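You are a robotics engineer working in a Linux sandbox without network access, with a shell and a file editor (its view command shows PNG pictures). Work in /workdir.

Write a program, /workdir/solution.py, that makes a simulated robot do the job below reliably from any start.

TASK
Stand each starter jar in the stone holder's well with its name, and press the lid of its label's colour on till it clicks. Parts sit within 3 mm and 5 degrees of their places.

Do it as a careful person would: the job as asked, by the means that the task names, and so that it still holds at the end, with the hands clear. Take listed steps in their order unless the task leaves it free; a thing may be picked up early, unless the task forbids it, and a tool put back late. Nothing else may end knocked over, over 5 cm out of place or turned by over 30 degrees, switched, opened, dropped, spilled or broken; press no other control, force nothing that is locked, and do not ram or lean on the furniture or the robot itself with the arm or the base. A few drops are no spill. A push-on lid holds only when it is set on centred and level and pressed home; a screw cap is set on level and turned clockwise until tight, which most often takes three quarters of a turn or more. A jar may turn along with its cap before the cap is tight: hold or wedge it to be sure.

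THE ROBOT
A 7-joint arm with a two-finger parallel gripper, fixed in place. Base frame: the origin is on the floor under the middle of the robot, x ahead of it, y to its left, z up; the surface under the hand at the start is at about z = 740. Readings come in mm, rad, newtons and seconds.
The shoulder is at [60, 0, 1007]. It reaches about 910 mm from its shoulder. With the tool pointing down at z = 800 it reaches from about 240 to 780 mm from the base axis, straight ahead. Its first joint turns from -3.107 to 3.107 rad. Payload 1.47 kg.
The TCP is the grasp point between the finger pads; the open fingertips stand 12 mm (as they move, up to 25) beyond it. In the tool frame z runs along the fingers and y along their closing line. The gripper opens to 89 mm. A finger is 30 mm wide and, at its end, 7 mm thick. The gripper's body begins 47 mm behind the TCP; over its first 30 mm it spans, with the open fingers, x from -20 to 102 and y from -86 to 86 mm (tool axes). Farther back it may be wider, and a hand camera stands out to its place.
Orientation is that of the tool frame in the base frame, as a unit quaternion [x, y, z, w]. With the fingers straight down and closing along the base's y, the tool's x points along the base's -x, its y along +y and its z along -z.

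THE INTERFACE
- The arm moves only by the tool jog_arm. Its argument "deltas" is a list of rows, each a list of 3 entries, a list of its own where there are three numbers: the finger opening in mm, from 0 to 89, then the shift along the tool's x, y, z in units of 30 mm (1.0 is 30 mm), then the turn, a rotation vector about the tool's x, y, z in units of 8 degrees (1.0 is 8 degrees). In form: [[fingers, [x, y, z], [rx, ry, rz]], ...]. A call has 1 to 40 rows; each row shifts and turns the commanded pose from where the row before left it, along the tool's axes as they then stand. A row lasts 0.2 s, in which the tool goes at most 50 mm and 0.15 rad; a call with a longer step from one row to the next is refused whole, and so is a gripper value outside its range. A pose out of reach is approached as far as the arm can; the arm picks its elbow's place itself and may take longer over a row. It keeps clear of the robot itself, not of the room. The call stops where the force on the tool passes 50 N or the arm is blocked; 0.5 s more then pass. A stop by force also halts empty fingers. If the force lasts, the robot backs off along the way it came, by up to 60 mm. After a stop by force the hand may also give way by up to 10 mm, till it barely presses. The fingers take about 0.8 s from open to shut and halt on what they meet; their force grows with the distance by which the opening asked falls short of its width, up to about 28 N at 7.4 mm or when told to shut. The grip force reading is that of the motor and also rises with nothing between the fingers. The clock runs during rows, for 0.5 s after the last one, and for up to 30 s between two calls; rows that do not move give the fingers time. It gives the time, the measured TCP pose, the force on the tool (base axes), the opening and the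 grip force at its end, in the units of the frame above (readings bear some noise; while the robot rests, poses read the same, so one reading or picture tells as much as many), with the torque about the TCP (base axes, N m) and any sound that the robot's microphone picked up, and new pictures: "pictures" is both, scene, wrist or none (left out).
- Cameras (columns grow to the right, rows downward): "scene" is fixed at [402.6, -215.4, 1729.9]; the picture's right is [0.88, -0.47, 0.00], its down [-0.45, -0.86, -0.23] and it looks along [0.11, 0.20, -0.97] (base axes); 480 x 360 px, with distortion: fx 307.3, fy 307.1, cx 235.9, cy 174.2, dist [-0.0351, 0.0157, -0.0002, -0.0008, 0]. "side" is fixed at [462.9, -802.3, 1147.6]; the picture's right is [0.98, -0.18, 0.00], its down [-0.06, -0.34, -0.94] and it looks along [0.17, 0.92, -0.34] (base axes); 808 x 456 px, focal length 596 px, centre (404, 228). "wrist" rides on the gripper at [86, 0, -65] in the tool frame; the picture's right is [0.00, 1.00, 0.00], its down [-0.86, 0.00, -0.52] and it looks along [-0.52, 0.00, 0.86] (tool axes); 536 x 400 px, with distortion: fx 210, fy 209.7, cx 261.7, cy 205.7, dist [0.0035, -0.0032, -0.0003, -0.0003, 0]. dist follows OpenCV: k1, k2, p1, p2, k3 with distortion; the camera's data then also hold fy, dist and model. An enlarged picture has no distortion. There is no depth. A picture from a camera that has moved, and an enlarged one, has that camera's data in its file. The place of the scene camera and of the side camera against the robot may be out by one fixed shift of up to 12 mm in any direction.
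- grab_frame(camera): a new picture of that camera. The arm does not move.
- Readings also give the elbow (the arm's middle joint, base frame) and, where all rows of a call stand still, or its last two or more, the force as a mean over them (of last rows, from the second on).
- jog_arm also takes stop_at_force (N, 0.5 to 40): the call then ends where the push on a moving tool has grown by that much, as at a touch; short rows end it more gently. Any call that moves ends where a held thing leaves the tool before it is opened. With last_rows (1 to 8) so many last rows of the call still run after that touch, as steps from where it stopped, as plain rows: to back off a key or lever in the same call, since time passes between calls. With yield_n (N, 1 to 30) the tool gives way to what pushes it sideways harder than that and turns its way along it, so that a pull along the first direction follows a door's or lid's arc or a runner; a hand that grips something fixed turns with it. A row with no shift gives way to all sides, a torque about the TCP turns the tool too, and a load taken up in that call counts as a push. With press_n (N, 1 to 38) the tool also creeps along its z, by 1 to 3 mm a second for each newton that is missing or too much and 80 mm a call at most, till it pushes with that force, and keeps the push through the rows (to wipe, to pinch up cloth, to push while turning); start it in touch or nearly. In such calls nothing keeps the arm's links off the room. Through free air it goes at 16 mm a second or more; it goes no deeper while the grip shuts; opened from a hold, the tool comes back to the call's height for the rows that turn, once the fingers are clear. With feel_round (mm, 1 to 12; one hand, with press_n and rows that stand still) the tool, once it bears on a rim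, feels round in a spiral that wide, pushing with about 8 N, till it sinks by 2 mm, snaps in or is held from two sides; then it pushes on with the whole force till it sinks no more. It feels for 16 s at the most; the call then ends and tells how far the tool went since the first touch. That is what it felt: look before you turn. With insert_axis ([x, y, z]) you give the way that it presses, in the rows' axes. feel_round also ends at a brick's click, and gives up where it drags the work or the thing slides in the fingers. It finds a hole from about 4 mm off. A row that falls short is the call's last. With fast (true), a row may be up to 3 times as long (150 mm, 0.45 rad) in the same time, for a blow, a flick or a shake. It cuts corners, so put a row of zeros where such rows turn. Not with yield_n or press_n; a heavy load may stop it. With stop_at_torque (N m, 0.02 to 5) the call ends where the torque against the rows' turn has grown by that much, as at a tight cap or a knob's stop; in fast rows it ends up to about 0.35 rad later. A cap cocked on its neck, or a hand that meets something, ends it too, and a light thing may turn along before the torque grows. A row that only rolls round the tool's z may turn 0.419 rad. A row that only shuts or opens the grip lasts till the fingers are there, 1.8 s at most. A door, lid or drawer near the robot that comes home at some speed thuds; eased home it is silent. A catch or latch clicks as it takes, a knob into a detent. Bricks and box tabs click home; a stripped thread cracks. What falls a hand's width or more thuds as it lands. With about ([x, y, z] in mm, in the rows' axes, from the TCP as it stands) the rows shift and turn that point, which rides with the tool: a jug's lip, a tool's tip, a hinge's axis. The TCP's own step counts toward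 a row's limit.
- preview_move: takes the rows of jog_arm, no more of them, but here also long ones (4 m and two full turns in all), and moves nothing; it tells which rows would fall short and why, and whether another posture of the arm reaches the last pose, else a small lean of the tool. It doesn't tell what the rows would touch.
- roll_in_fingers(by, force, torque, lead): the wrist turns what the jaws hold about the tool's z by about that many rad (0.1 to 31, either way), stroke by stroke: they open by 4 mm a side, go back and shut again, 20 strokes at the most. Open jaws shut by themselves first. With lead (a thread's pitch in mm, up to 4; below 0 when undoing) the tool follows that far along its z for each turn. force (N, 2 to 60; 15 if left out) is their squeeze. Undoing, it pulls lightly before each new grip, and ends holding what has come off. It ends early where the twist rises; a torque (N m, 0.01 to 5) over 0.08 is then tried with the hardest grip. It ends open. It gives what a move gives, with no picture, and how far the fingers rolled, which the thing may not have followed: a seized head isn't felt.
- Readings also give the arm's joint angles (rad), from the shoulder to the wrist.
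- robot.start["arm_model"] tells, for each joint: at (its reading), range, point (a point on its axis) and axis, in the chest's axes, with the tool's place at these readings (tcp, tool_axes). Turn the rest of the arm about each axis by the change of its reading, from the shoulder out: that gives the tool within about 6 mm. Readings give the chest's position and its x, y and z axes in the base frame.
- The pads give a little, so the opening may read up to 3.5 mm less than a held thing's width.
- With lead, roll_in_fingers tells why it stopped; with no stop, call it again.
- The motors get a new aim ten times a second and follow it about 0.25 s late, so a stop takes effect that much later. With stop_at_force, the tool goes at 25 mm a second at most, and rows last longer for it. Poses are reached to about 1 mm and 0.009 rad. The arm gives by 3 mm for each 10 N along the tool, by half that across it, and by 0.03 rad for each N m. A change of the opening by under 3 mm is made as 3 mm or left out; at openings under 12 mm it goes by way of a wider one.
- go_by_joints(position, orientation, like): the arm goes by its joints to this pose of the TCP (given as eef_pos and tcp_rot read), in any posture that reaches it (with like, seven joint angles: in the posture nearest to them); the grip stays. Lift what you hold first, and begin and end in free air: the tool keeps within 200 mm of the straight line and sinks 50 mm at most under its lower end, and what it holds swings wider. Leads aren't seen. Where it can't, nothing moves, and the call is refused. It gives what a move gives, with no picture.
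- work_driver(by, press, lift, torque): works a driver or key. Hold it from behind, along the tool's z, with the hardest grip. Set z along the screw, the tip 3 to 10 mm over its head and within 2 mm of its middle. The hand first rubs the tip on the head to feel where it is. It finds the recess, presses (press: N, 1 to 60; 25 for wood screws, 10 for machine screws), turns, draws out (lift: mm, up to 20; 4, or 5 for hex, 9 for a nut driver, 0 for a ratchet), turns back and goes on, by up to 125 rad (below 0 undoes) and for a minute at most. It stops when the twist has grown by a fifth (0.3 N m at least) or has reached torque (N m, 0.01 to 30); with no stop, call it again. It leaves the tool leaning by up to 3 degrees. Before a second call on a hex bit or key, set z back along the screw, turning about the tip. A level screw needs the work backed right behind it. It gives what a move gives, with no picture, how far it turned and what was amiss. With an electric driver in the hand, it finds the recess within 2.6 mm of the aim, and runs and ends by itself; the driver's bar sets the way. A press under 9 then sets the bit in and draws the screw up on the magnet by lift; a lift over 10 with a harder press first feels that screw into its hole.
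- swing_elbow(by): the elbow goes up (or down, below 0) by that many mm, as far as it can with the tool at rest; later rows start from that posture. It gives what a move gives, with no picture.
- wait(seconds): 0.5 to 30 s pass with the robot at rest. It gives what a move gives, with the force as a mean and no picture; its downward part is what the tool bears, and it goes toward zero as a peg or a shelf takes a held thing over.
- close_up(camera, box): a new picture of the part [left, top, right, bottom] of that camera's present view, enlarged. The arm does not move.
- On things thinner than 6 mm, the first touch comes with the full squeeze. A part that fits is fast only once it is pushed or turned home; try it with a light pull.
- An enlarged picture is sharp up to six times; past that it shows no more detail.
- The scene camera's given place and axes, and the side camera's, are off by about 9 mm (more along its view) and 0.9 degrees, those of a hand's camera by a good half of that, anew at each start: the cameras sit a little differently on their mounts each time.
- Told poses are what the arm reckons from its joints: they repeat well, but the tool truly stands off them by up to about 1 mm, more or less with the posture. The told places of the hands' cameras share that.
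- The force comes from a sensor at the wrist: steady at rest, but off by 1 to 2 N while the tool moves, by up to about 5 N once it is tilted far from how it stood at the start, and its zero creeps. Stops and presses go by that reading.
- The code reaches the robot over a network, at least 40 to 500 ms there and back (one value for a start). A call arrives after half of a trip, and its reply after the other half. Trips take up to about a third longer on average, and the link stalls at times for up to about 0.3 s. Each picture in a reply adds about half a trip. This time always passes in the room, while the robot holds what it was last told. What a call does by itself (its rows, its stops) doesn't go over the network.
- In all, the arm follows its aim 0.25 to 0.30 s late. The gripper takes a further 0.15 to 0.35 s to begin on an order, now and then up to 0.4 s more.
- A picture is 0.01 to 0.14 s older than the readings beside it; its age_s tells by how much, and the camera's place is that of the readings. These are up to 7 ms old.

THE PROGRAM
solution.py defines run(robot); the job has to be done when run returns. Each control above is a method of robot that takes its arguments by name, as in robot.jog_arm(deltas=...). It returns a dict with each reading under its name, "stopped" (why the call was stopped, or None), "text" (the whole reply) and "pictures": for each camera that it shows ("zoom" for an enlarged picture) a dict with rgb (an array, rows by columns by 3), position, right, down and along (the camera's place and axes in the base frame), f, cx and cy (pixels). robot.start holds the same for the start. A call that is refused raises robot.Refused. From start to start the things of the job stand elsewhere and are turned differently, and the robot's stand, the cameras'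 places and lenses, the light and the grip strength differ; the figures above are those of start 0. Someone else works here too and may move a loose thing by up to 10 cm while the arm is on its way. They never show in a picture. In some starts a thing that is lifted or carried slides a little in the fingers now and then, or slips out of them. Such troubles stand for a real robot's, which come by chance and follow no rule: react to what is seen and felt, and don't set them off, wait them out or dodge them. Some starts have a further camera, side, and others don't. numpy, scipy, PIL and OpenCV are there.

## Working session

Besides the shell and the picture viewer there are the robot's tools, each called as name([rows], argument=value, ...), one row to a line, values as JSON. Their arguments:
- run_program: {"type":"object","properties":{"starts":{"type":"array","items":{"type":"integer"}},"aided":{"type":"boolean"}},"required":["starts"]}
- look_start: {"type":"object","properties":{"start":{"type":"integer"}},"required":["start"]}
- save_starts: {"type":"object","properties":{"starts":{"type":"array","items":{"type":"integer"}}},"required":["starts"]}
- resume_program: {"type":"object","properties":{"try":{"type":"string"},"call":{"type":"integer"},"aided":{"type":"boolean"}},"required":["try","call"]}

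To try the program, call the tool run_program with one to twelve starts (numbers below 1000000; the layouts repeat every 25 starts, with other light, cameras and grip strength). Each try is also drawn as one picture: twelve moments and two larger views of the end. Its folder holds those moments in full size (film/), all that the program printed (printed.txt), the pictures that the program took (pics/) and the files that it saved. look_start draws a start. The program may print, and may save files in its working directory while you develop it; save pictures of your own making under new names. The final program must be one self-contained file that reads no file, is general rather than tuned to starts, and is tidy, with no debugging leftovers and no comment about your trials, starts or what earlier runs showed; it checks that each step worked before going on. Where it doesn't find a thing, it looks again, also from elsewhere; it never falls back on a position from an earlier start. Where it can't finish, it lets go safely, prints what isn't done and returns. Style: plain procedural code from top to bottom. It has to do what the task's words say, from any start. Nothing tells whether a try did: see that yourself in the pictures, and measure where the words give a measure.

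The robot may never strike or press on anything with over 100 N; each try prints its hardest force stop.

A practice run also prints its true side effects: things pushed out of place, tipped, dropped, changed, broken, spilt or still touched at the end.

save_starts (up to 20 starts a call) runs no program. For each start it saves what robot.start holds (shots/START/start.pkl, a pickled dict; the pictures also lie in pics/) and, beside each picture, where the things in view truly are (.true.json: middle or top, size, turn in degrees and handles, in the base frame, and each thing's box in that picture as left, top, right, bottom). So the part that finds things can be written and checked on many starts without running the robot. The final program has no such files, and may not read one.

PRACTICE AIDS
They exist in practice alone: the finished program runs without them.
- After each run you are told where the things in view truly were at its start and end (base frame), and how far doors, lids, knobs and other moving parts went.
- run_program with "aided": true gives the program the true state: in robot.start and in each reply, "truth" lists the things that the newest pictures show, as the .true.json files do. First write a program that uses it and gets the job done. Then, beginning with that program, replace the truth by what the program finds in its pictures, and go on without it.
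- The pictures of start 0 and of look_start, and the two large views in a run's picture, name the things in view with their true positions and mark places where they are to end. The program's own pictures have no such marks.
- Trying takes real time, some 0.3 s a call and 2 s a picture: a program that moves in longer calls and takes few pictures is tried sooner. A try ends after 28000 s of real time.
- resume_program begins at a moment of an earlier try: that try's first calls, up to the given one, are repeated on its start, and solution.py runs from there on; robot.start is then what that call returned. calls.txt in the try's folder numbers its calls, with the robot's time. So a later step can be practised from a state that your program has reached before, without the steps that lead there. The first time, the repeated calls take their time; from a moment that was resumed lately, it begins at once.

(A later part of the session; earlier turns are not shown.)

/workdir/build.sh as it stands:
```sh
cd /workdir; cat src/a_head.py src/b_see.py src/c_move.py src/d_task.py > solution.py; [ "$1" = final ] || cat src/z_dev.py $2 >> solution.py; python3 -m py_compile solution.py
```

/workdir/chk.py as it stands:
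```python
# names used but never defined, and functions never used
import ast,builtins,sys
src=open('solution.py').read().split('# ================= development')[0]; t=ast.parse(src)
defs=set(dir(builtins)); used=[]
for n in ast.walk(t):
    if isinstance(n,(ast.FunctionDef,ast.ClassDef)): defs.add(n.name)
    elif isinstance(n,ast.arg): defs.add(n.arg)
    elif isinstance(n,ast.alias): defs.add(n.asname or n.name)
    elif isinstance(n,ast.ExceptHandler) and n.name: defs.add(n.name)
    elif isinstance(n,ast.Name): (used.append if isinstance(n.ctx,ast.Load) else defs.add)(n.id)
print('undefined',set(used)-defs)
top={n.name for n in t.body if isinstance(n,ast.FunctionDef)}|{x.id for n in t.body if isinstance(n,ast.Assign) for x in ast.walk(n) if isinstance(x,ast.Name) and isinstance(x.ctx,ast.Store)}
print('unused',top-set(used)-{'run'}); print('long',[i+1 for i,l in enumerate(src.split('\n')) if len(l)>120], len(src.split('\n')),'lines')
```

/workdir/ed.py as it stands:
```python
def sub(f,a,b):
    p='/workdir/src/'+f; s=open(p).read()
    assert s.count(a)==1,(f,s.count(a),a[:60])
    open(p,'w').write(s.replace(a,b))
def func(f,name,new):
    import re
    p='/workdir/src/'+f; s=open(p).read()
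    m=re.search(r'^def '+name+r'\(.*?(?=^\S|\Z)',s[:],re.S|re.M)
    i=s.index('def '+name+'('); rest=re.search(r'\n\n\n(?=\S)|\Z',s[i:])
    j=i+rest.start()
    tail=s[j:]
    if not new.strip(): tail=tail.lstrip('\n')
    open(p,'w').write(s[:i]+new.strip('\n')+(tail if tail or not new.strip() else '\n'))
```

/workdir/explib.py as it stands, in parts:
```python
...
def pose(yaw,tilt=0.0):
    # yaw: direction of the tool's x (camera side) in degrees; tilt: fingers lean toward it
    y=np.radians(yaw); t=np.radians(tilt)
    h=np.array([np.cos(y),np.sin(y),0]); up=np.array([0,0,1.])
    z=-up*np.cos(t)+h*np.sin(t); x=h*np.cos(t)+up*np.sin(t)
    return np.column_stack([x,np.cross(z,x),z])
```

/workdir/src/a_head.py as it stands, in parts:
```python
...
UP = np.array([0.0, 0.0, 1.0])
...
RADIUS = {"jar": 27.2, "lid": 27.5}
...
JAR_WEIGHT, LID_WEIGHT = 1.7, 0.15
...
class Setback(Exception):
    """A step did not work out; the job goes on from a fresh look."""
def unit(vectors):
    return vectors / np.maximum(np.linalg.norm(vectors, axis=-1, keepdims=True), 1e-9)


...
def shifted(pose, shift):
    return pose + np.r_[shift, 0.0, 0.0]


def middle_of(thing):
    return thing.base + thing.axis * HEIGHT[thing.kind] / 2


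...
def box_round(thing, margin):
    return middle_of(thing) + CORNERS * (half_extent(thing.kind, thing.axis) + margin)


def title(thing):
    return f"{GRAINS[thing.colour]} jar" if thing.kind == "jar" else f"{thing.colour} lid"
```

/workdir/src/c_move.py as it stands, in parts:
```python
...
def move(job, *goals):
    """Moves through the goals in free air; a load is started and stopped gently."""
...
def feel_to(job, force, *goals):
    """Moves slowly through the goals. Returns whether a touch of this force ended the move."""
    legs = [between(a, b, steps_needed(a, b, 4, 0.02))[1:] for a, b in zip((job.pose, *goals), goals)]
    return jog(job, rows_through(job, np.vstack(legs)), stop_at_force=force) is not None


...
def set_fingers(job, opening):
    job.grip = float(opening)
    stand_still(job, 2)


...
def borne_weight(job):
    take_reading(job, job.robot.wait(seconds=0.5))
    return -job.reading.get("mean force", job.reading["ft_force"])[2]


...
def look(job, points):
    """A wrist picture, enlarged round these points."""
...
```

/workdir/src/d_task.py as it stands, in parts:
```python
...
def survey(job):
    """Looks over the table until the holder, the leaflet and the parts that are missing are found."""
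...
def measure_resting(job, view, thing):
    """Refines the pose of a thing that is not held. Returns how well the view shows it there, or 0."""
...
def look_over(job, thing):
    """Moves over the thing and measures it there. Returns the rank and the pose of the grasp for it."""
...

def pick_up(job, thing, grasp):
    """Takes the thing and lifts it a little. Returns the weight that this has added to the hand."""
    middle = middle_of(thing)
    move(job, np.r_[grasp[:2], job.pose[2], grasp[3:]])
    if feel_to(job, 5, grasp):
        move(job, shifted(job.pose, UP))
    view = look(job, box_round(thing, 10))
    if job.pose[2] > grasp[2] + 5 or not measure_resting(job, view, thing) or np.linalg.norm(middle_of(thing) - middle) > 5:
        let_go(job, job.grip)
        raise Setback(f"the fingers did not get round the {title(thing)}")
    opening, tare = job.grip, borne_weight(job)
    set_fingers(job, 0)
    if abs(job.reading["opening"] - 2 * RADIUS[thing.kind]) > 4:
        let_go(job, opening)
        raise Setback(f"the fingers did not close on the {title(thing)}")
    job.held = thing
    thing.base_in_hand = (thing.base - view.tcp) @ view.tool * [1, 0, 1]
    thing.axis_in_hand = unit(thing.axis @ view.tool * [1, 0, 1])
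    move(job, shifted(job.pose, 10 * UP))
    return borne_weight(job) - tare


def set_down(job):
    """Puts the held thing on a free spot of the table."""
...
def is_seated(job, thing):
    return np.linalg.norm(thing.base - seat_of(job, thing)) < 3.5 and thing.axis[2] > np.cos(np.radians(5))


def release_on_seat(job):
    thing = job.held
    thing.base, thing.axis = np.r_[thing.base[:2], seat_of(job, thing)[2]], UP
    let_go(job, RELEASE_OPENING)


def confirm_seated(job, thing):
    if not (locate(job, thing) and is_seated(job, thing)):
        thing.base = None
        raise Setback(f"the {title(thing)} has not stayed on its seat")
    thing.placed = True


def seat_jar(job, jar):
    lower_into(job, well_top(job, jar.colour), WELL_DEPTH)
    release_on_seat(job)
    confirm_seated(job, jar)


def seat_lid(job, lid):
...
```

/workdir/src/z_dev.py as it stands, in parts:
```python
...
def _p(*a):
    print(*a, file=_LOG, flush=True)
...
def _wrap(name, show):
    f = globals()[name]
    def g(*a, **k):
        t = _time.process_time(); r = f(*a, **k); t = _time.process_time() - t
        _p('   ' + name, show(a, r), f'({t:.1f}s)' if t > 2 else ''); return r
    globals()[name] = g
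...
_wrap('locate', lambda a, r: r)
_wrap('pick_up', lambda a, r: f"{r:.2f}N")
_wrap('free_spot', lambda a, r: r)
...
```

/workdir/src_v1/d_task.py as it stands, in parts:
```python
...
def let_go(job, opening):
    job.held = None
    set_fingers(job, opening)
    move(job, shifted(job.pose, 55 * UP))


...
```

```bash
cd /workdir && cat > p6.py <<'EOF'
from ed import *
func('d_task.py', 'pick_up', '''def pick_up(job, thing, grasp):
    """Lowers the open fingers round the thing and, if it is still there, takes it and lifts it a little."""
    middle, opening = middle_of(thing), job.grip
    move(job, np.r_[grasp[:2], job.pose[2], grasp[3:]])
    if feel_to(job, 5, grasp):
        move(job, shifted(job.pose, UP))
    view = look(job, box_round(thing, 10))
    in_place = measure_resting(job, view, thing) and np.linalg.norm(middle_of(thing) - middle) < 5
    if job.pose[2] > grasp[2] + 5 or not in_place:
        let_go(job, opening)
        raise Setback(f"the fingers did not get round the {title(thing)}")
    set_fingers(job, 0)
    if abs(job.reading["opening"] - 2 * RADIUS[thing.kind]) > 4:
        let_go(job, opening)
        raise Setback(f"the fingers did not close on the {title(thing)}")
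    job.held = thing
    thing.base_in_hand = (thing.base - view.tcp) @ view.tool * [1, 0, 1]
    thing.axis_in_hand = unit(thing.axis @ view.tool * [1, 0, 1])
    move(job, shifted(job.pose, 10 * UP))
''')
func('d_task.py', 'advance', '''def try_lid(job, lid, grasp):
    """Tries a lid that is found on its jar with a light pull; it is fast if the jar comes along."""
    tare = borne_weight(job)
    pick_up(job, lid, grasp)
    if borne_weight(job) - tare < JAR_WEIGHT / 2 + LID_WEIGHT:
        seat_lid(job, lid)
    else:
        feel_to(job, 4, shifted(job.pose, -20 * UP))
        release_on_seat(job)
        confirm_seated(job, lid)


def advance(job, thing):
    """Takes the thing to its seat or, if it lies badly, to where it is easier to take."""
    rank, grasp = look_over(job, thing)
    if not is_seated(job, thing):
        pick_up(job, thing, grasp)
        if rank > 0:
            set_down(job)
        elif thing.kind == "jar":
            seat_jar(job, thing)
        else:
            seat_lid(job, thing)
    elif thing.kind == "lid":
        try_lid(job, thing, grasp)
    else:
        thing.placed = True
''')
sub('z_dev.py', '''_wrap('pick_up', lambda a, r: f"{r:.2f}N")''', '''_wrap('pick_up', lambda a, r: '')
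_wrap('borne_weight', lambda a, r: r)''')
EOF
python3 p6.py
cat > x_flip.py <<'EOF'
# dev test: turn the red lid upside down with the program's own moves, forget it, and lay the rye jar down
_J['limit'] = 8
_tell = tell_sides
def tell_sides(view, lid):
    _tell(view, lid)
    _p('   tell_sides', lid.axis * 57.3, 'lie' if _J.get('lie') else '')
    if _J.get('lie') and abs(lid.axis[2]) > 0.7: lid.base, lid.axis = lid.base + 16 * lid.axis, -lid.axis
_finish = finish
def finish(job, thing):
    if not _J.get('done'):
        _J['done'] = True
        survey(job)
        lid = job.things['lid', 'red']
        _J['lie'] = True
        for _ in range(2):
            try: advance(job, lid)
            except Setback as e: _p('>>>> TEST', e); break
        _J['lie'] = False
        lid.base = None; job.in_doubt = True
        _p('>>>> TEST set up')
        for t in job.things.values():
            if t.colour != 'red': t.given_up = True
    _finish(job, thing)
EOF
sh build.sh dev x_flip.py && python3 chk.py
```

```text
undefined set()
unused set()
long [431, 441, 503, 746] 1428 lines
```

run_program(starts=[3,4,8], aided=true)

```text
start 3: the program crashed; ended at 47 s after 27 calls; force stops 0; side effects: none; picture: runs/014_start3/film.png
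truly, at the start (base frame, mm): jar holder middle [653.0, 251.0, 756.0], turned -92.0 degrees; rye starter jar middle [516.0, 70.0, 781.0], turned -82.0 degrees; wheat starter jar middle [688.0, 15.0, 781.0], turned -98.0 degrees; spelt starter jar middle [492.0, 270.0, 781.0], turned -66.0 degrees; barley starter jar middle [467.0, 548.0, 781.0], turned 68.0 degrees; red lid middle [565.0, 535.0, 748.0], turned -61.0 degrees; yellow lid middle [434.0, 374.0, 748.0], turned 116.0 degrees; green lid middle [858.0, -32.0, 748.0], turned -139.0 degrees; blue lid middle [398.0, 43.0, 748.0], turned -172.0 degrees
truly, at the end (base frame, mm): jar holder middle [653.0, 251.0, 756.0], turned -92.0 degrees; rye starter jar middle [516.0, 70.0, 781.0], turned -82.0 degrees; wheat starter jar middle [688.0, 15.0, 781.0], turned -98.0 degrees; spelt starter jar middle [492.0, 271.0, 781.0], turned -66.0 degrees; barley starter jar middle [467.0, 548.0, 781.0], turned 68.0 degrees; red lid middle [565.0, 535.0, 748.0], turned -61.0 degrees; yellow lid middle [434.0, 374.0, 748.0], turned 116.0 degrees; green lid middle [858.0, -32.0, 748.0], turned -139.0 degrees; blue lid middle [398.0, 43.0, 748.0], turned -172.0 degrees; leaflet middle [849.0, 261.0, 873.0], turned -89.0 degrees
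Looking again: there is no clear way for the hand.
Looking again: there is no clear way for the hand.
Looking again: there is no clear way for the hand.
Looking again: there is no clear way for the hand.
Looking again: there is no clear way for the hand.
Looking again: there is no clear way for the hand.
Looking again: there is no clear way for the hand.
Looking again: there is no clear way for the hand.
Looking again: there is no clear way for the hand.
Traceback (most recent call last):
  File "solution.py", line 1363, in finish
    survey(job)
    ~~~~~~^^^^^
  File "solution.py", line 954, in survey
    move(job, *find_route(job, first))
               ~~~~~~~~~~^^^^^^^^^^^^
  File "solution.py", line 1475, in g
    t = _time.process_time(); r = f(*a, **k); t = _time.process_time() - t
                                  ~^^^^^^^^^
  File "solution.py", line 764, in find_route
    raise Setback("there is no clear way for the hand")
<run_path>.Setback: there is no clear way for the hand

During handling of the above exception, another exception occurred:

Traceback (most recent call last):
  File "solution.py", line 1506, in run
    try: _run(_J['r'])
         ~~~~^^^^^^^^^
  File "solution.py", line 1411, in run
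    finish(job, thing)
    ~~~~~~^^^^^^^^^^^^
  File "solution.py", line 1533, in finish
    _finish(job, thing)
    ~~~~~~~^^^^^^^^^^^^
  File "solution.py", line 1368, in finish
    print(f"Looking again: {trouble}.")
    ~~~~~^^^^^^^^^^^^^^^^^^^^^^^^^^^^^^
  File "solution.py", line 1501, in print
    if _J['again'] > _J.get('limit', 5): _print(*a); raise RuntimeError('dev guard')
                                                     ^^^^^^^^^^^^^^^^^^^^^^^^^^^^^^^
RuntimeError: dev guard

start 4: the program crashed; ended at 86 s after 41 calls; force stops 0; side effects: st rye lid is still touched; picture: runs/014_start4/film.png
truly, at the start (base frame, mm): jar holder middle [680.0, 50.0, 756.0], turned -90.0 degrees; rye starter jar middle [741.0, -202.0, 781.0], turned 95.0 degrees; wheat starter jar middle [596.0, -194.0, 781.0], turned 49.0 degrees; spelt starter jar middle [660.0, 356.0, 781.0], turned -34.0 degrees; barley starter jar middle [483.0, 384.0, 781.0], turned -72.0 degrees; red lid middle [475.0, 159.0, 748.0], turned 114.0 degrees; yellow lid middle [752.0, 343.0, 748.0], turned 78.0 degrees; green lid middle [811.0, -110.0, 748.0], turned 8.0 degrees; blue lid middle [565.0, 42.0, 748.0], turned 0.0 degrees
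truly, at the end (base frame, mm): jar holder middle [680.0, 50.0, 756.0], turned -90.0 degrees; rye starter jar middle [741.0, -202.0, 781.0], turned 95.0 degrees; wheat starter jar middle [596.0, -194.0, 781.0], turned 49.0 degrees; spelt starter jar middle [660.0, 356.0, 781.0], turned -34.0 degrees; barley starter jar middle [483.0, 384.0, 781.0], turned -72.0 degrees; red lid middle [469.0, 168.0, 777.0], turned -178.0 degrees; yellow lid middle [752.0, 343.0, 748.0], turned 78.0 degrees; green lid middle [811.0, -110.0, 748.0], turned 8.0 degrees; blue lid middle [565.0, 42.0, 748.0], turned 0.0 degrees
Traceback (most recent call last):
  File "solution.py", line 1506, in run
    try: _run(_J['r'])
         ~~~~^^^^^^^^^
  File "solution.py", line 1411, in run
    finish(job, thing)
    ~~~~~~^^^^^^^^^^^^
  File "solution.py", line 1533, in finish
    _finish(job, thing)
    ~~~~~~~^^^^^^^^^^^^
  File "solution.py", line 1361, in finish
    set_down(job)
    ~~~~~~~~^^^^^
  File "solution.py", line 1200, in set_down
    spot, heading = free_spot(job)
                    ~~~~~~~~~^^^^^
  File "solution.py", line 1475, in g
    t = _time.process_time(); r = f(*a, **k); t = _time.process_time() - t
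                                  ~^^^^^^^^^
  File "solution.py", line 1131, in free_spot
    for spot in sorted(spots, key=lambda place: np.linalg.norm(place - thing.base)):
                ~~~~~~^^^^^^^^^^^^^^^^^^^^^^^^^^^^^^^^^^^^^^^^^^^^^^^^^^^^^^^^^^^^^
  File "solution.py", line 1131, in <lambda>
    for spot in sorted(spots, key=lambda place: np.linalg.norm(place - thing.base)):
                                                               ~~~~~~^~~~~~~~~~~~
TypeError: unsupported operand type(s) for -: 'float' and 'NoneType'

start 8: the program crashed; ended at 88 s after 42 calls; force stops 0; side effects: st rye lid is still touched; picture: runs/014_start8/film.png
truly, at the start (base frame, mm): jar holder middle [702.0, -29.0, 756.0], turned -104.0 degrees; rye starter jar middle [516.0, -281.0, 781.0], turned 6.0 degrees; wheat starter jar middle [460.0, -51.0, 781.0], turned 165.0 degrees; spelt starter jar middle [545.0, 35.0, 781.0], turned -149.0 degrees; barley starter jar middle [750.0, 263.0, 781.0], turned -101.0 degrees; red lid middle [535.0, 124.0, 748.0], turned -179.0 degrees; yellow lid middle [604.0, 207.0, 748.0], turned 107.0 degrees; green lid middle [766.0, -296.0, 748.0], turned -67.0 degrees; blue lid middle [674.0, -279.0, 748.0], turned -52.0 degrees
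truly, at the end (base frame, mm): jar holder middle [702.0, -29.0, 756.0], turned -104.0 degrees; rye starter jar middle [516.0, -281.0, 781.0], turned 6.0 degrees; wheat starter jar middle [460.0, -51.0, 781.0], turned 165.0 degrees; spelt starter jar middle [545.0, 35.0, 781.0], turned -149.0 degrees; barley starter jar middle [750.0, 263.0, 781.0], turned -101.0 degrees; red lid middle [495.0, 212.0, 778.0], turned 46.0 degrees; yellow lid middle [604.0, 207.0, 748.0], turned 107.0 degrees; green lid middle [766.0, -296.0, 748.0], turned -67.0 degrees; blue lid middle [674.0, -279.0, 748.0], turned -52.0 degrees
Traceback (most recent call last):
  File "solution.py", line 1506, in run
    try: _run(_J['r'])
         ~~~~^^^^^^^^^
  File "solution.py", line 1411, in run
    finish(job, thing)
    ~~~~~~^^^^^^^^^^^^
  File "solution.py", line 1533, in finish
    _finish(job, thing)
    ~~~~~~~^^^^^^^^^^^^
  File "solution.py", line 1361, in finish
    set_down(job)
    ~~~~~~~~^^^^^
  File "solution.py", line 1200, in set_down
    spot, heading = free_spot(job)
                    ~~~~~~~~~^^^^^
  File "solution.py", line 1475, in g
    t = _time.process_time(); r = f(*a, **k); t = _time.process_time() - t
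                                  ~^^^^^^^^^
  File "solution.py", line 1131, in free_spot
    for spot in sorted(spots, key=lambda place: np.linalg.norm(place - thing.base)):
                ~~~~~~^^^^^^^^^^^^^^^^^^^^^^^^^^^^^^^^^^^^^^^^^^^^^^^^^^^^^^^^^^^^^
  File "solution.py", line 1131, in <lambda>
    for spot in sorted(spots, key=lambda place: np.linalg.norm(place - thing.base)):
                                                               ~~~~~~^~~~~~~~~~~~
TypeError: unsupported operand type(s) for -: 'float' and 'NoneType'
```

```bash
cd /workdir && tail -n +17 runs/014_start3/dev.txt | grep -v "^  File\|^    " | head -40 | cut -c1-220; echo; tail -n +22 runs/014_start4/dev.txt | grep -v "^  File\|^    " | cut -c1-220;  echo; tail -n +32 runs/014_start8/dev.txt | grep -v "^  File\|^    " | cut -c1-220
```

```text
   spot_jars yellow[689.1  13.5 739.1]err[ 1.1 -1.5 -0.9] tt0 green[491.7 270.8 739.1]err[-0.3  0.8 -0.9] tt0 red[516.5  69.1 739.1]err[ 0.5 -0.9 -0.9] tt0 blue[466.3 544.1 739.1]err[-0.7 -3.9 -0.9] tt0 
   spot_lid red 1.00 [563.9 536.5 739.1] err[-1.1  1.5 -0.9] tt0 
   spot_lid yellow 1.00 [434.7 374.  739.1] err[ 0.7  0.  -0.9] tt0 
   spot_lid green 1.00 [858.4 -32.7 739.1] err[ 0.4 -0.7 -0.9] tt0 
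   spot_lid blue 1.00 [397.5  43.1 739.1] err[-0.5  0.1 -0.9] tt0 
   choose_grasp red lid rank0 [563.4 536.1 765.7  36.8  10. ] 78.0 
   find_route 563,536,846 
#18 t33.7 jog13 p[564.4, 536.6, 845.8] F[0.0, 0.3, -0.1] w78.1 q[ 0.6  1.   0.4  0.9 -0.4  1.1  0.3] 
   #19 meas red lid True [100  88] base[564.8 535.1 739.2] hand[-18.9   0.5 104.8] ax[ 0.   0.  57.3] d52.00 err[-0.2  0.1 -0.8] tt0
   tell_sides [ 0.   0.  57.3] lie
   locate True 
   choose_grasp red lid rank2 [564.2 524.6 766.6  86.7  55. ] 78.0 
   find_route 564,537,856 564,525,856 564,525,847 
#20 t37.6 jog14 p[563.8, 524.1, 846.2] F[0.9, 2.0, -1.2] w78.1 q[-0.2  1.3  1.1  1.6 -0.6  0.2 -0.8] 
   #21 meas red lid True [ 54 100] base[564.5 534.3 755.3] hand[-68.3  -0.5  60.5] ax[ -0.   -0.  -57.3] d52.00 err[-0.5 -0.7 -0.7] tt0
   tell_sides [ 0.   0.  57.3] lie
   locate True 
#22 t38.8 jog1 p[564.0, 523.8, 845.7] F[0.6, 2.3, -1.4] w78.1 q[-0.2  1.3  1.1  1.6 -0.6  0.2 -0.8] 
#23 t44.0 jog20 stop5 p[575.8, 526.6, 790.6] F[0.7, 2.1, -1.4] w78.1 q[-0.1  1.4  1.1  1.5 -0.6  0.2 -0.9] the forearm leant on something, up to 49 N | hardest press of base, trunk or arm so far: 49 N | stops so far: 1 |
#24 t44.8 jog1 p[575.4, 526.4, 790.8] F[1.0, 2.0, -1.2] w78.1 q[-0.1  1.4  1.1  1.5 -0.6  0.2 -0.9] hardest press of base, trunk or arm so far: 49 N | stops so far: 1
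   #25 meas red lid True [ 54 100] base[564.9 534.5 755.5] hand[-24.8 -11.2  26.4] ax[  0.   -0.  -57.3] d52.00 err[-0.1 -0.5 -0.5] tt0
#26 t46.0 jog2 p[575.4, 526.5, 791.0] F[0.92, 1.93, -1.37] w78.1 q[-0.1  1.4  1.1  1.5 -0.6  0.2 -0.9] hardest press of base, trunk or arm so far: 49 N | stops so far: 1
#27 t47.4 jog4 p[575.3, 526.6, 851.1] F[0.9, 2.0, -1.5] w78.1 q[-0.2  1.3  1.1  1.6 -0.6  0.2 -0.8] hardest press of base, trunk or arm so far: 49 N | stops so far: 1
>>>> TEST the fingers did not get round the red lid
>>>> TEST set up
>>>> Looking again: there is no clear way for the hand.
>>>> Looking again: there is no clear way for the hand.
>>>> Looking again: there is no clear way for the hand.
>>>> Looking again: there is no clear way for the hand.
>>>> Looking again: there is no clear way for the hand.
>>>> Looking again: there is no clear way for the hand.
>>>> Looking again: there is no clear way for the hand.
>>>> Looking again: there is no clear way for the hand.
>>>> Looking again: there is no clear way for the hand.
Traceback (most recent call last):
<run_path>.Setback: there is no clear way for the hand

During handling of the above exception, another exception occurred:

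Traceback (most recent call last):

   choose_grasp red lid rank0 [475.  159.1 764.5  21.    0. ] 78.0 
   find_route 475,159,845 
#18 t35.9 jog13 p[474.0, 158.5, 845.3] F[-0.3, -0.1, 0.1] w78.1 q[-0.1  0.1  0.4  2.3 -0.1  0.7  0.1] 
   #19 meas red lid True [100  94] base[475.1 159.2 740. ] hand[  1.2  -1.4 104.4] ax[-0.  -0.  57.3] d52.00 err[0.1 0.2 0. ] tt0
   tell_sides [-0.  -0.  57.3] lie
   locate True 
   choose_grasp red lid rank2 [477.5 160.1 769.1  21.  -30. ] 78.0 
   find_route 474,158,855 477,160,855 477,160,849 
#20 t39.2 jog9 p[478.3, 159.8, 848.7] F[1.0, 0.2, -0.3] w78.1 q[ 0.   0.5  0.4  1.7 -0.2  1.5  0.1] 
   #21 meas red lid True [100 100] base[474.8 159.2 755.8] hand[43.2 -1.  82.3] ax[  0.    0.  -57.3] d52.00 err[-0.2  0.2 -0.2] tt0
   tell_sides [-0.  -0.  57.3] lie
   locate True 
#22 t40.5 jog1 p[477.2, 160.4, 849.0] F[0.9, 0.2, -0.2] w78.1 q[ 0.   0.5  0.4  1.7 -0.2  1.5  0.1] 
#23 t45.2 jog20 stop5 p[476.1, 159.9, 768.4] F[0.5, 0.3, -0.1] w78.1 q[ 0.   0.7  0.4  1.8 -0.2  1.3  0.2] 
   #24 meas red lid True [100  97] base[475.1 159.6 755.9] hand[ 5.3 -0.6 11.2] ax[ -0.   -0.  -57.3] d52.00 err[ 0.1  0.6 -0.1] tt0
#25 t47.7 jog2 p[476.3, 160.0, 768.8] F[0.37, 0.02, 1.24] w54.8 q[ 0.   0.7  0.4  1.8 -0.2  1.3  0.2] 
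#26 t48.8 jog1 p[476.9, 160.1, 777.8] F[0.6, 0.0, -0.1] w54.8 q[ 0.   0.6  0.4  1.8 -0.2  1.3  0.2] 
   pick_up  
   choose_grasp red lid rank1 [476.6 187.  780.1  92.  -30. ] 78.0 
   free_spot (array([477.2, 168.6, 740.1]), np.float64(1.6057029118347832)) 
   find_route 477,160,798 477,156,798 477,156,799 478,149,799 478,149,789 478,148,789 
#27 t56.6 jog34 p[477.2, 148.1, 788.4] F[-0.9, -1.8, 2.2] w54.8 q[-1.2  0.9  1.1  2.3  0.4  0.6 -2.1] 
   #28 meas red lid True [ 81 100] base[476.  160.7 786.5] hand[ 4.9 -0.4 12.5] ax[-2.1 57.3 -0.8] d52.00 err[-1.3 -0.4 -0.6] tt90
#29 t57.9 jog1 p[478.6, 148.1, 785.1] F[-1.0, -1.7, 2.3] w54.8 q[-1.2  0.9  1.1  2.3  0.4  0.6 -2.1] 
#30 t59.8 jog9 stop3 p[478.7, 147.4, 769.1] F[-0.9, -2.4, 2.7] w54.8 q[-1.1  1.   1.1  2.3  0.4  0.6 -2.2] stopped in row 6: TOUCH
   .. #31 TRUTH red lid [478.0, 168.0, 767.0] -> [469.0, 168.0, 768.0] tilt 90
#31 t61.3 jog2 p[478.7, 147.5, 769.1] F[-0.8, -2.01, 2.21] w78.1 q[-1.1  1.   1.1  2.3  0.4  0.6 -2.2] 
#32 t62.8 jog4 p[477.5, 147.8, 828.6] F[-1.2, -2.1, 1.9] w78.1 q[-1.3  0.8  1.2  2.4  0.4  0.6 -2.1] 
   choose_grasp red lid rank1 [476.9 187.  780.1  92.1 -30. ] 78.0 
   find_route 478,148,859 477,185,859 477,187,860 
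#33 t68.0 jog17 p[477.9, 187.1, 860.6] F[-0.8, -0.2, -1.1] w78.1 q[-0.1  0.4  0.8  2.  -0.7  1.4 -0.5] 
   #34 meas red lid True [100 100] base[469.1 159.5 766.7] hand[23.1 -9.7 94.8] ax[-2.4 57.2  0.3] d52.00 err[-0.2 -0.5 -1.2] tt90
   tell_sides [  2.4 -57.2  -0.3] lie
   locate True 
   choose_grasp red lid rank1 [469.6 148.1 777.3 -87.6 -35. ] 78.0 
   find_route 470,148,857 
#35 t76.1 jog29 p[470.7, 148.2, 857.0] F[-0.6, -0.9, 1.4] w78.1 q[-0.4  0.1  0.5  2.4  0.8  0.8  1. ] 
   #36 meas red lid True [100 100] base[469.  175.6 767.2] hand[28.5 -0.4 89.8] ax[  1.9 -57.3   0. ] d52.00 err[ 0.3 -0.4 -0.8] tt90
   tell_sides [  1.9 -57.3   0. ] lie
   locate True 
#37 t77.3 jog1 p[469.6, 148.4, 857.3] F[-0.4, -1.0, 1.1] w78.1 q[-0.4  0.1  0.5  2.4  0.8  0.8  1. ] 
#38 t82.0 jog20 stop5 p[469.9, 148.3, 777.2] F[-0.5, -1.0, 1.5] w78.1 q[-0.4  0.3  0.6  2.4  0.8  0.6  0.9] 
   #39 meas red lid True [100 100] base[469.1 175.4 767.8] hand[-17.7  -0.9  23.4] ax[  2.3 -57.2  -2.1] d52.00 err[ 0.4 -0.6 -0.5] tt90
#40 t84.5 jog2 p[469.7, 148.3, 777.2] F[-0.54, -0.91, 1.51] w54.8 q[-0.4  0.3  0.6  2.4  0.8  0.6  0.9] 
#41 t85.5 jog1 p[469.4, 148.4, 786.4] F[-0.5, -0.8, 1.2] w54.8 q[-0.4  0.3  0.6  2.4  0.8  0.6  0.9] 
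   pick_up  
   choose_grasp red lid rank0 [477.2 168.6 764.5  22.    0. ] 78.0 
   free_spot (array([477.2, 168.6, 740.1]), np.float64(1.6057029118347832)) 
>>>> TEST there is no clear way for the hand
>>>> TEST set up
Traceback (most recent call last):
TypeError: unsupported operand type(s) for -: 'float' and 'NoneType'


   tell_sides [ 0.   0.  57.3] lie
   locate True 
#22 t38.8 jog1 p[534.9, 126.7, 848.3] F[-0.3, -0.7, -1.6] w77.9 q[ 0.1  0.5  0.4  1.8 -0.6  1.3 -0.7] 
#23 t43.5 jog20 stop5 p[535.4, 126.3, 768.1] F[0.2, -1.0, -1.5] w77.9 q[ 0.1  0.6  0.4  1.9 -0.7  1.1 -0.6] 
   #24 meas red lid True [100 100] base[535.  124.1 755.5] hand[ 4.2 -0.5 11.3] ax[ -0.   -0.  -57.3] d52.00 err[-0.   0.1 -0.5] tt0
#25 t46.0 jog2 p[534.7, 126.2, 767.2] F[-0.02, -0.87, -1.39] w54.5 q[ 0.1  0.6  0.4  1.9 -0.7  1.1 -0.6] 
#26 t46.9 jog1 p[534.5, 126.2, 778.2] F[-0.5, -1.1, -2.1] w54.5 q[ 0.1  0.6  0.4  1.9 -0.7  1.2 -0.6] 
   pick_up  
   choose_grasp red lid rank2 [493.8 131.6 788.7 128.    0. ] 78.0 
   choose_grasp red lid rank2 [451.1 148.4 788.7 -48.    0. ] 78.0 
   choose_grasp red lid rank1 [509.2 199.8 779.2 -44.  -30. ] 78.0 
   free_spot (array([495.9, 212.6, 739.3]), np.float64(-0.767944870877505)) 
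   find_route 534,126,788 539,132,788 539,132,798 575,186,798 575,186,808 580,191,808 580,191,818 592,209,818 560,214,818 560,214,809 545,217,809 545,217,799 489,225,799 489,225,789 482,226,789 
#27 t56.4 jog40 p[555.6, 214.5, 808.3] F[-1.0, -0.1, 0.0] w54.5 q[ 0.7  0.3 -0.3  2.3 -1.   0.1  1.4] 
#28 t60.9 jog19 p[482.3, 226.4, 788.5] F[-1.3, -2.2, -1.6] w54.5 q[ 1.3  0.6 -0.4  2.2 -1.1  1.   2.5] 
   #29 meas red lid True [ 75 100] base[491.4 218.1 785.3] hand[ 3.6 -0.3 11.8] ax[ 41.  -40.   -1.1] d52.00 err[ 1.1 -0.5 -0.9] tt90
#30 t62.0 jog1 p[481.4, 226.5, 784.8] F[-1.2, -2.0, -1.8] w54.5 q[ 1.3  0.6 -0.4  2.2 -1.1  1.   2.6] 
#31 t63.9 jog9 stop3 p[481.8, 226.8, 769.4] F[-1.6, -1.5, -1.1] w54.5 q[ 1.3  0.6 -0.4  2.1 -1.1  1.   2.6] stopped in row 6: TOUCH
#32 t65.3 jog2 p[481.8, 226.7, 769.4] F[-1.24, -1.99, -1.66] w77.5 q[ 1.3  0.6 -0.4  2.1 -1.1  1.   2.6] 
#33 t67.0 jog4 p[481.2, 226.1, 829.8] F[-1.1, -1.9, -1.8] w77.5 q[ 1.3  0.4 -0.4  2.2 -1.1  1.   2.5] 
   choose_grasp red lid rank1 [509.8 200.4 779.2 -43.8 -30. ] 78.0 
   find_route 481,226,859 510,200,859 
#34 t71.4 jog17 p[510.1, 201.5, 859.3] F[0.3, -0.9, -0.7] w77.5 q[ 0.5  0.4 -0.3  1.8  0.6  1.3  0.7] 
   #35 meas red lid True [100 100] base[490.  217.7 766.8] hand[22.8  1.9 93.3] ax[ 41.1 -39.9  -0.5] d52.00 err[ 0.7 -0.9 -1.3] tt90
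   tell_sides [-41.1  39.9   0.5] lie
   locate True 
   choose_grasp red lid rank1 [482.5 224.9 779.1 135.8 -30. ] 78.0 
   find_route 483,225,859 
#36 t78.6 jog29 p[482.9, 224.9, 858.8] F[-0.8, -0.5, -0.8] w77.5 q[ 0.6  0.2  0.1  2.2 -0.8  0.8 -1.1] 
   #37 meas red lid True [100  97] base[501.2 206.  766.9] hand[24.  -0.4 92.4] ax[-41.7  39.3   0.1] d52.00 err[ 0.4 -1.5 -1.1] tt90
   tell_sides [-41.7  39.3   0.1] lie
   locate True 
#38 t79.8 jog1 p[481.9, 223.8, 858.8] F[-0.6, -0.2, -0.7] w77.5 q[ 0.6  0.2  0.1  2.2 -0.8  0.8 -1.2] 
#39 t84.5 jog20 stop5 p[481.1, 224.8, 779.9] F[-0.6, -0.1, -0.7] w77.5 q[ 0.6  0.3  0.   2.2 -0.9  0.7 -1. ] 
   #40 meas red lid True [98 56] base[501.  206.2 767. ] hand[-16.8   0.4  24.3] ax[-41.9  39.1   0.7] d52.00 err[ 0.2 -1.3 -0.9] tt90
#41 t87.0 jog2 p[481.9, 225.0, 779.8] F[-0.59, -0.05, -0.59] w54.5 q[ 0.6  0.3  0.   2.2 -0.9  0.7 -1. ] 
#42 t87.9 jog1 p[481.3, 224.6, 790.3] F[-0.2, -0.4, -0.9] w54.5 q[ 0.6  0.3  0.   2.2 -0.9  0.7 -1. ] 
   pick_up  
   choose_grasp red lid rank0 [495.9 212.6 763.7  26.    0. ] 78.0 
   free_spot (array([495.9, 212.6, 739.3]), np.float64(-0.767944870877505)) 
>>>> TEST there is no clear way for the hand
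>>>> TEST set up
Traceback (most recent call last):
TypeError: unsupported operand type(s) for -: 'float' and 'NoneType'
```

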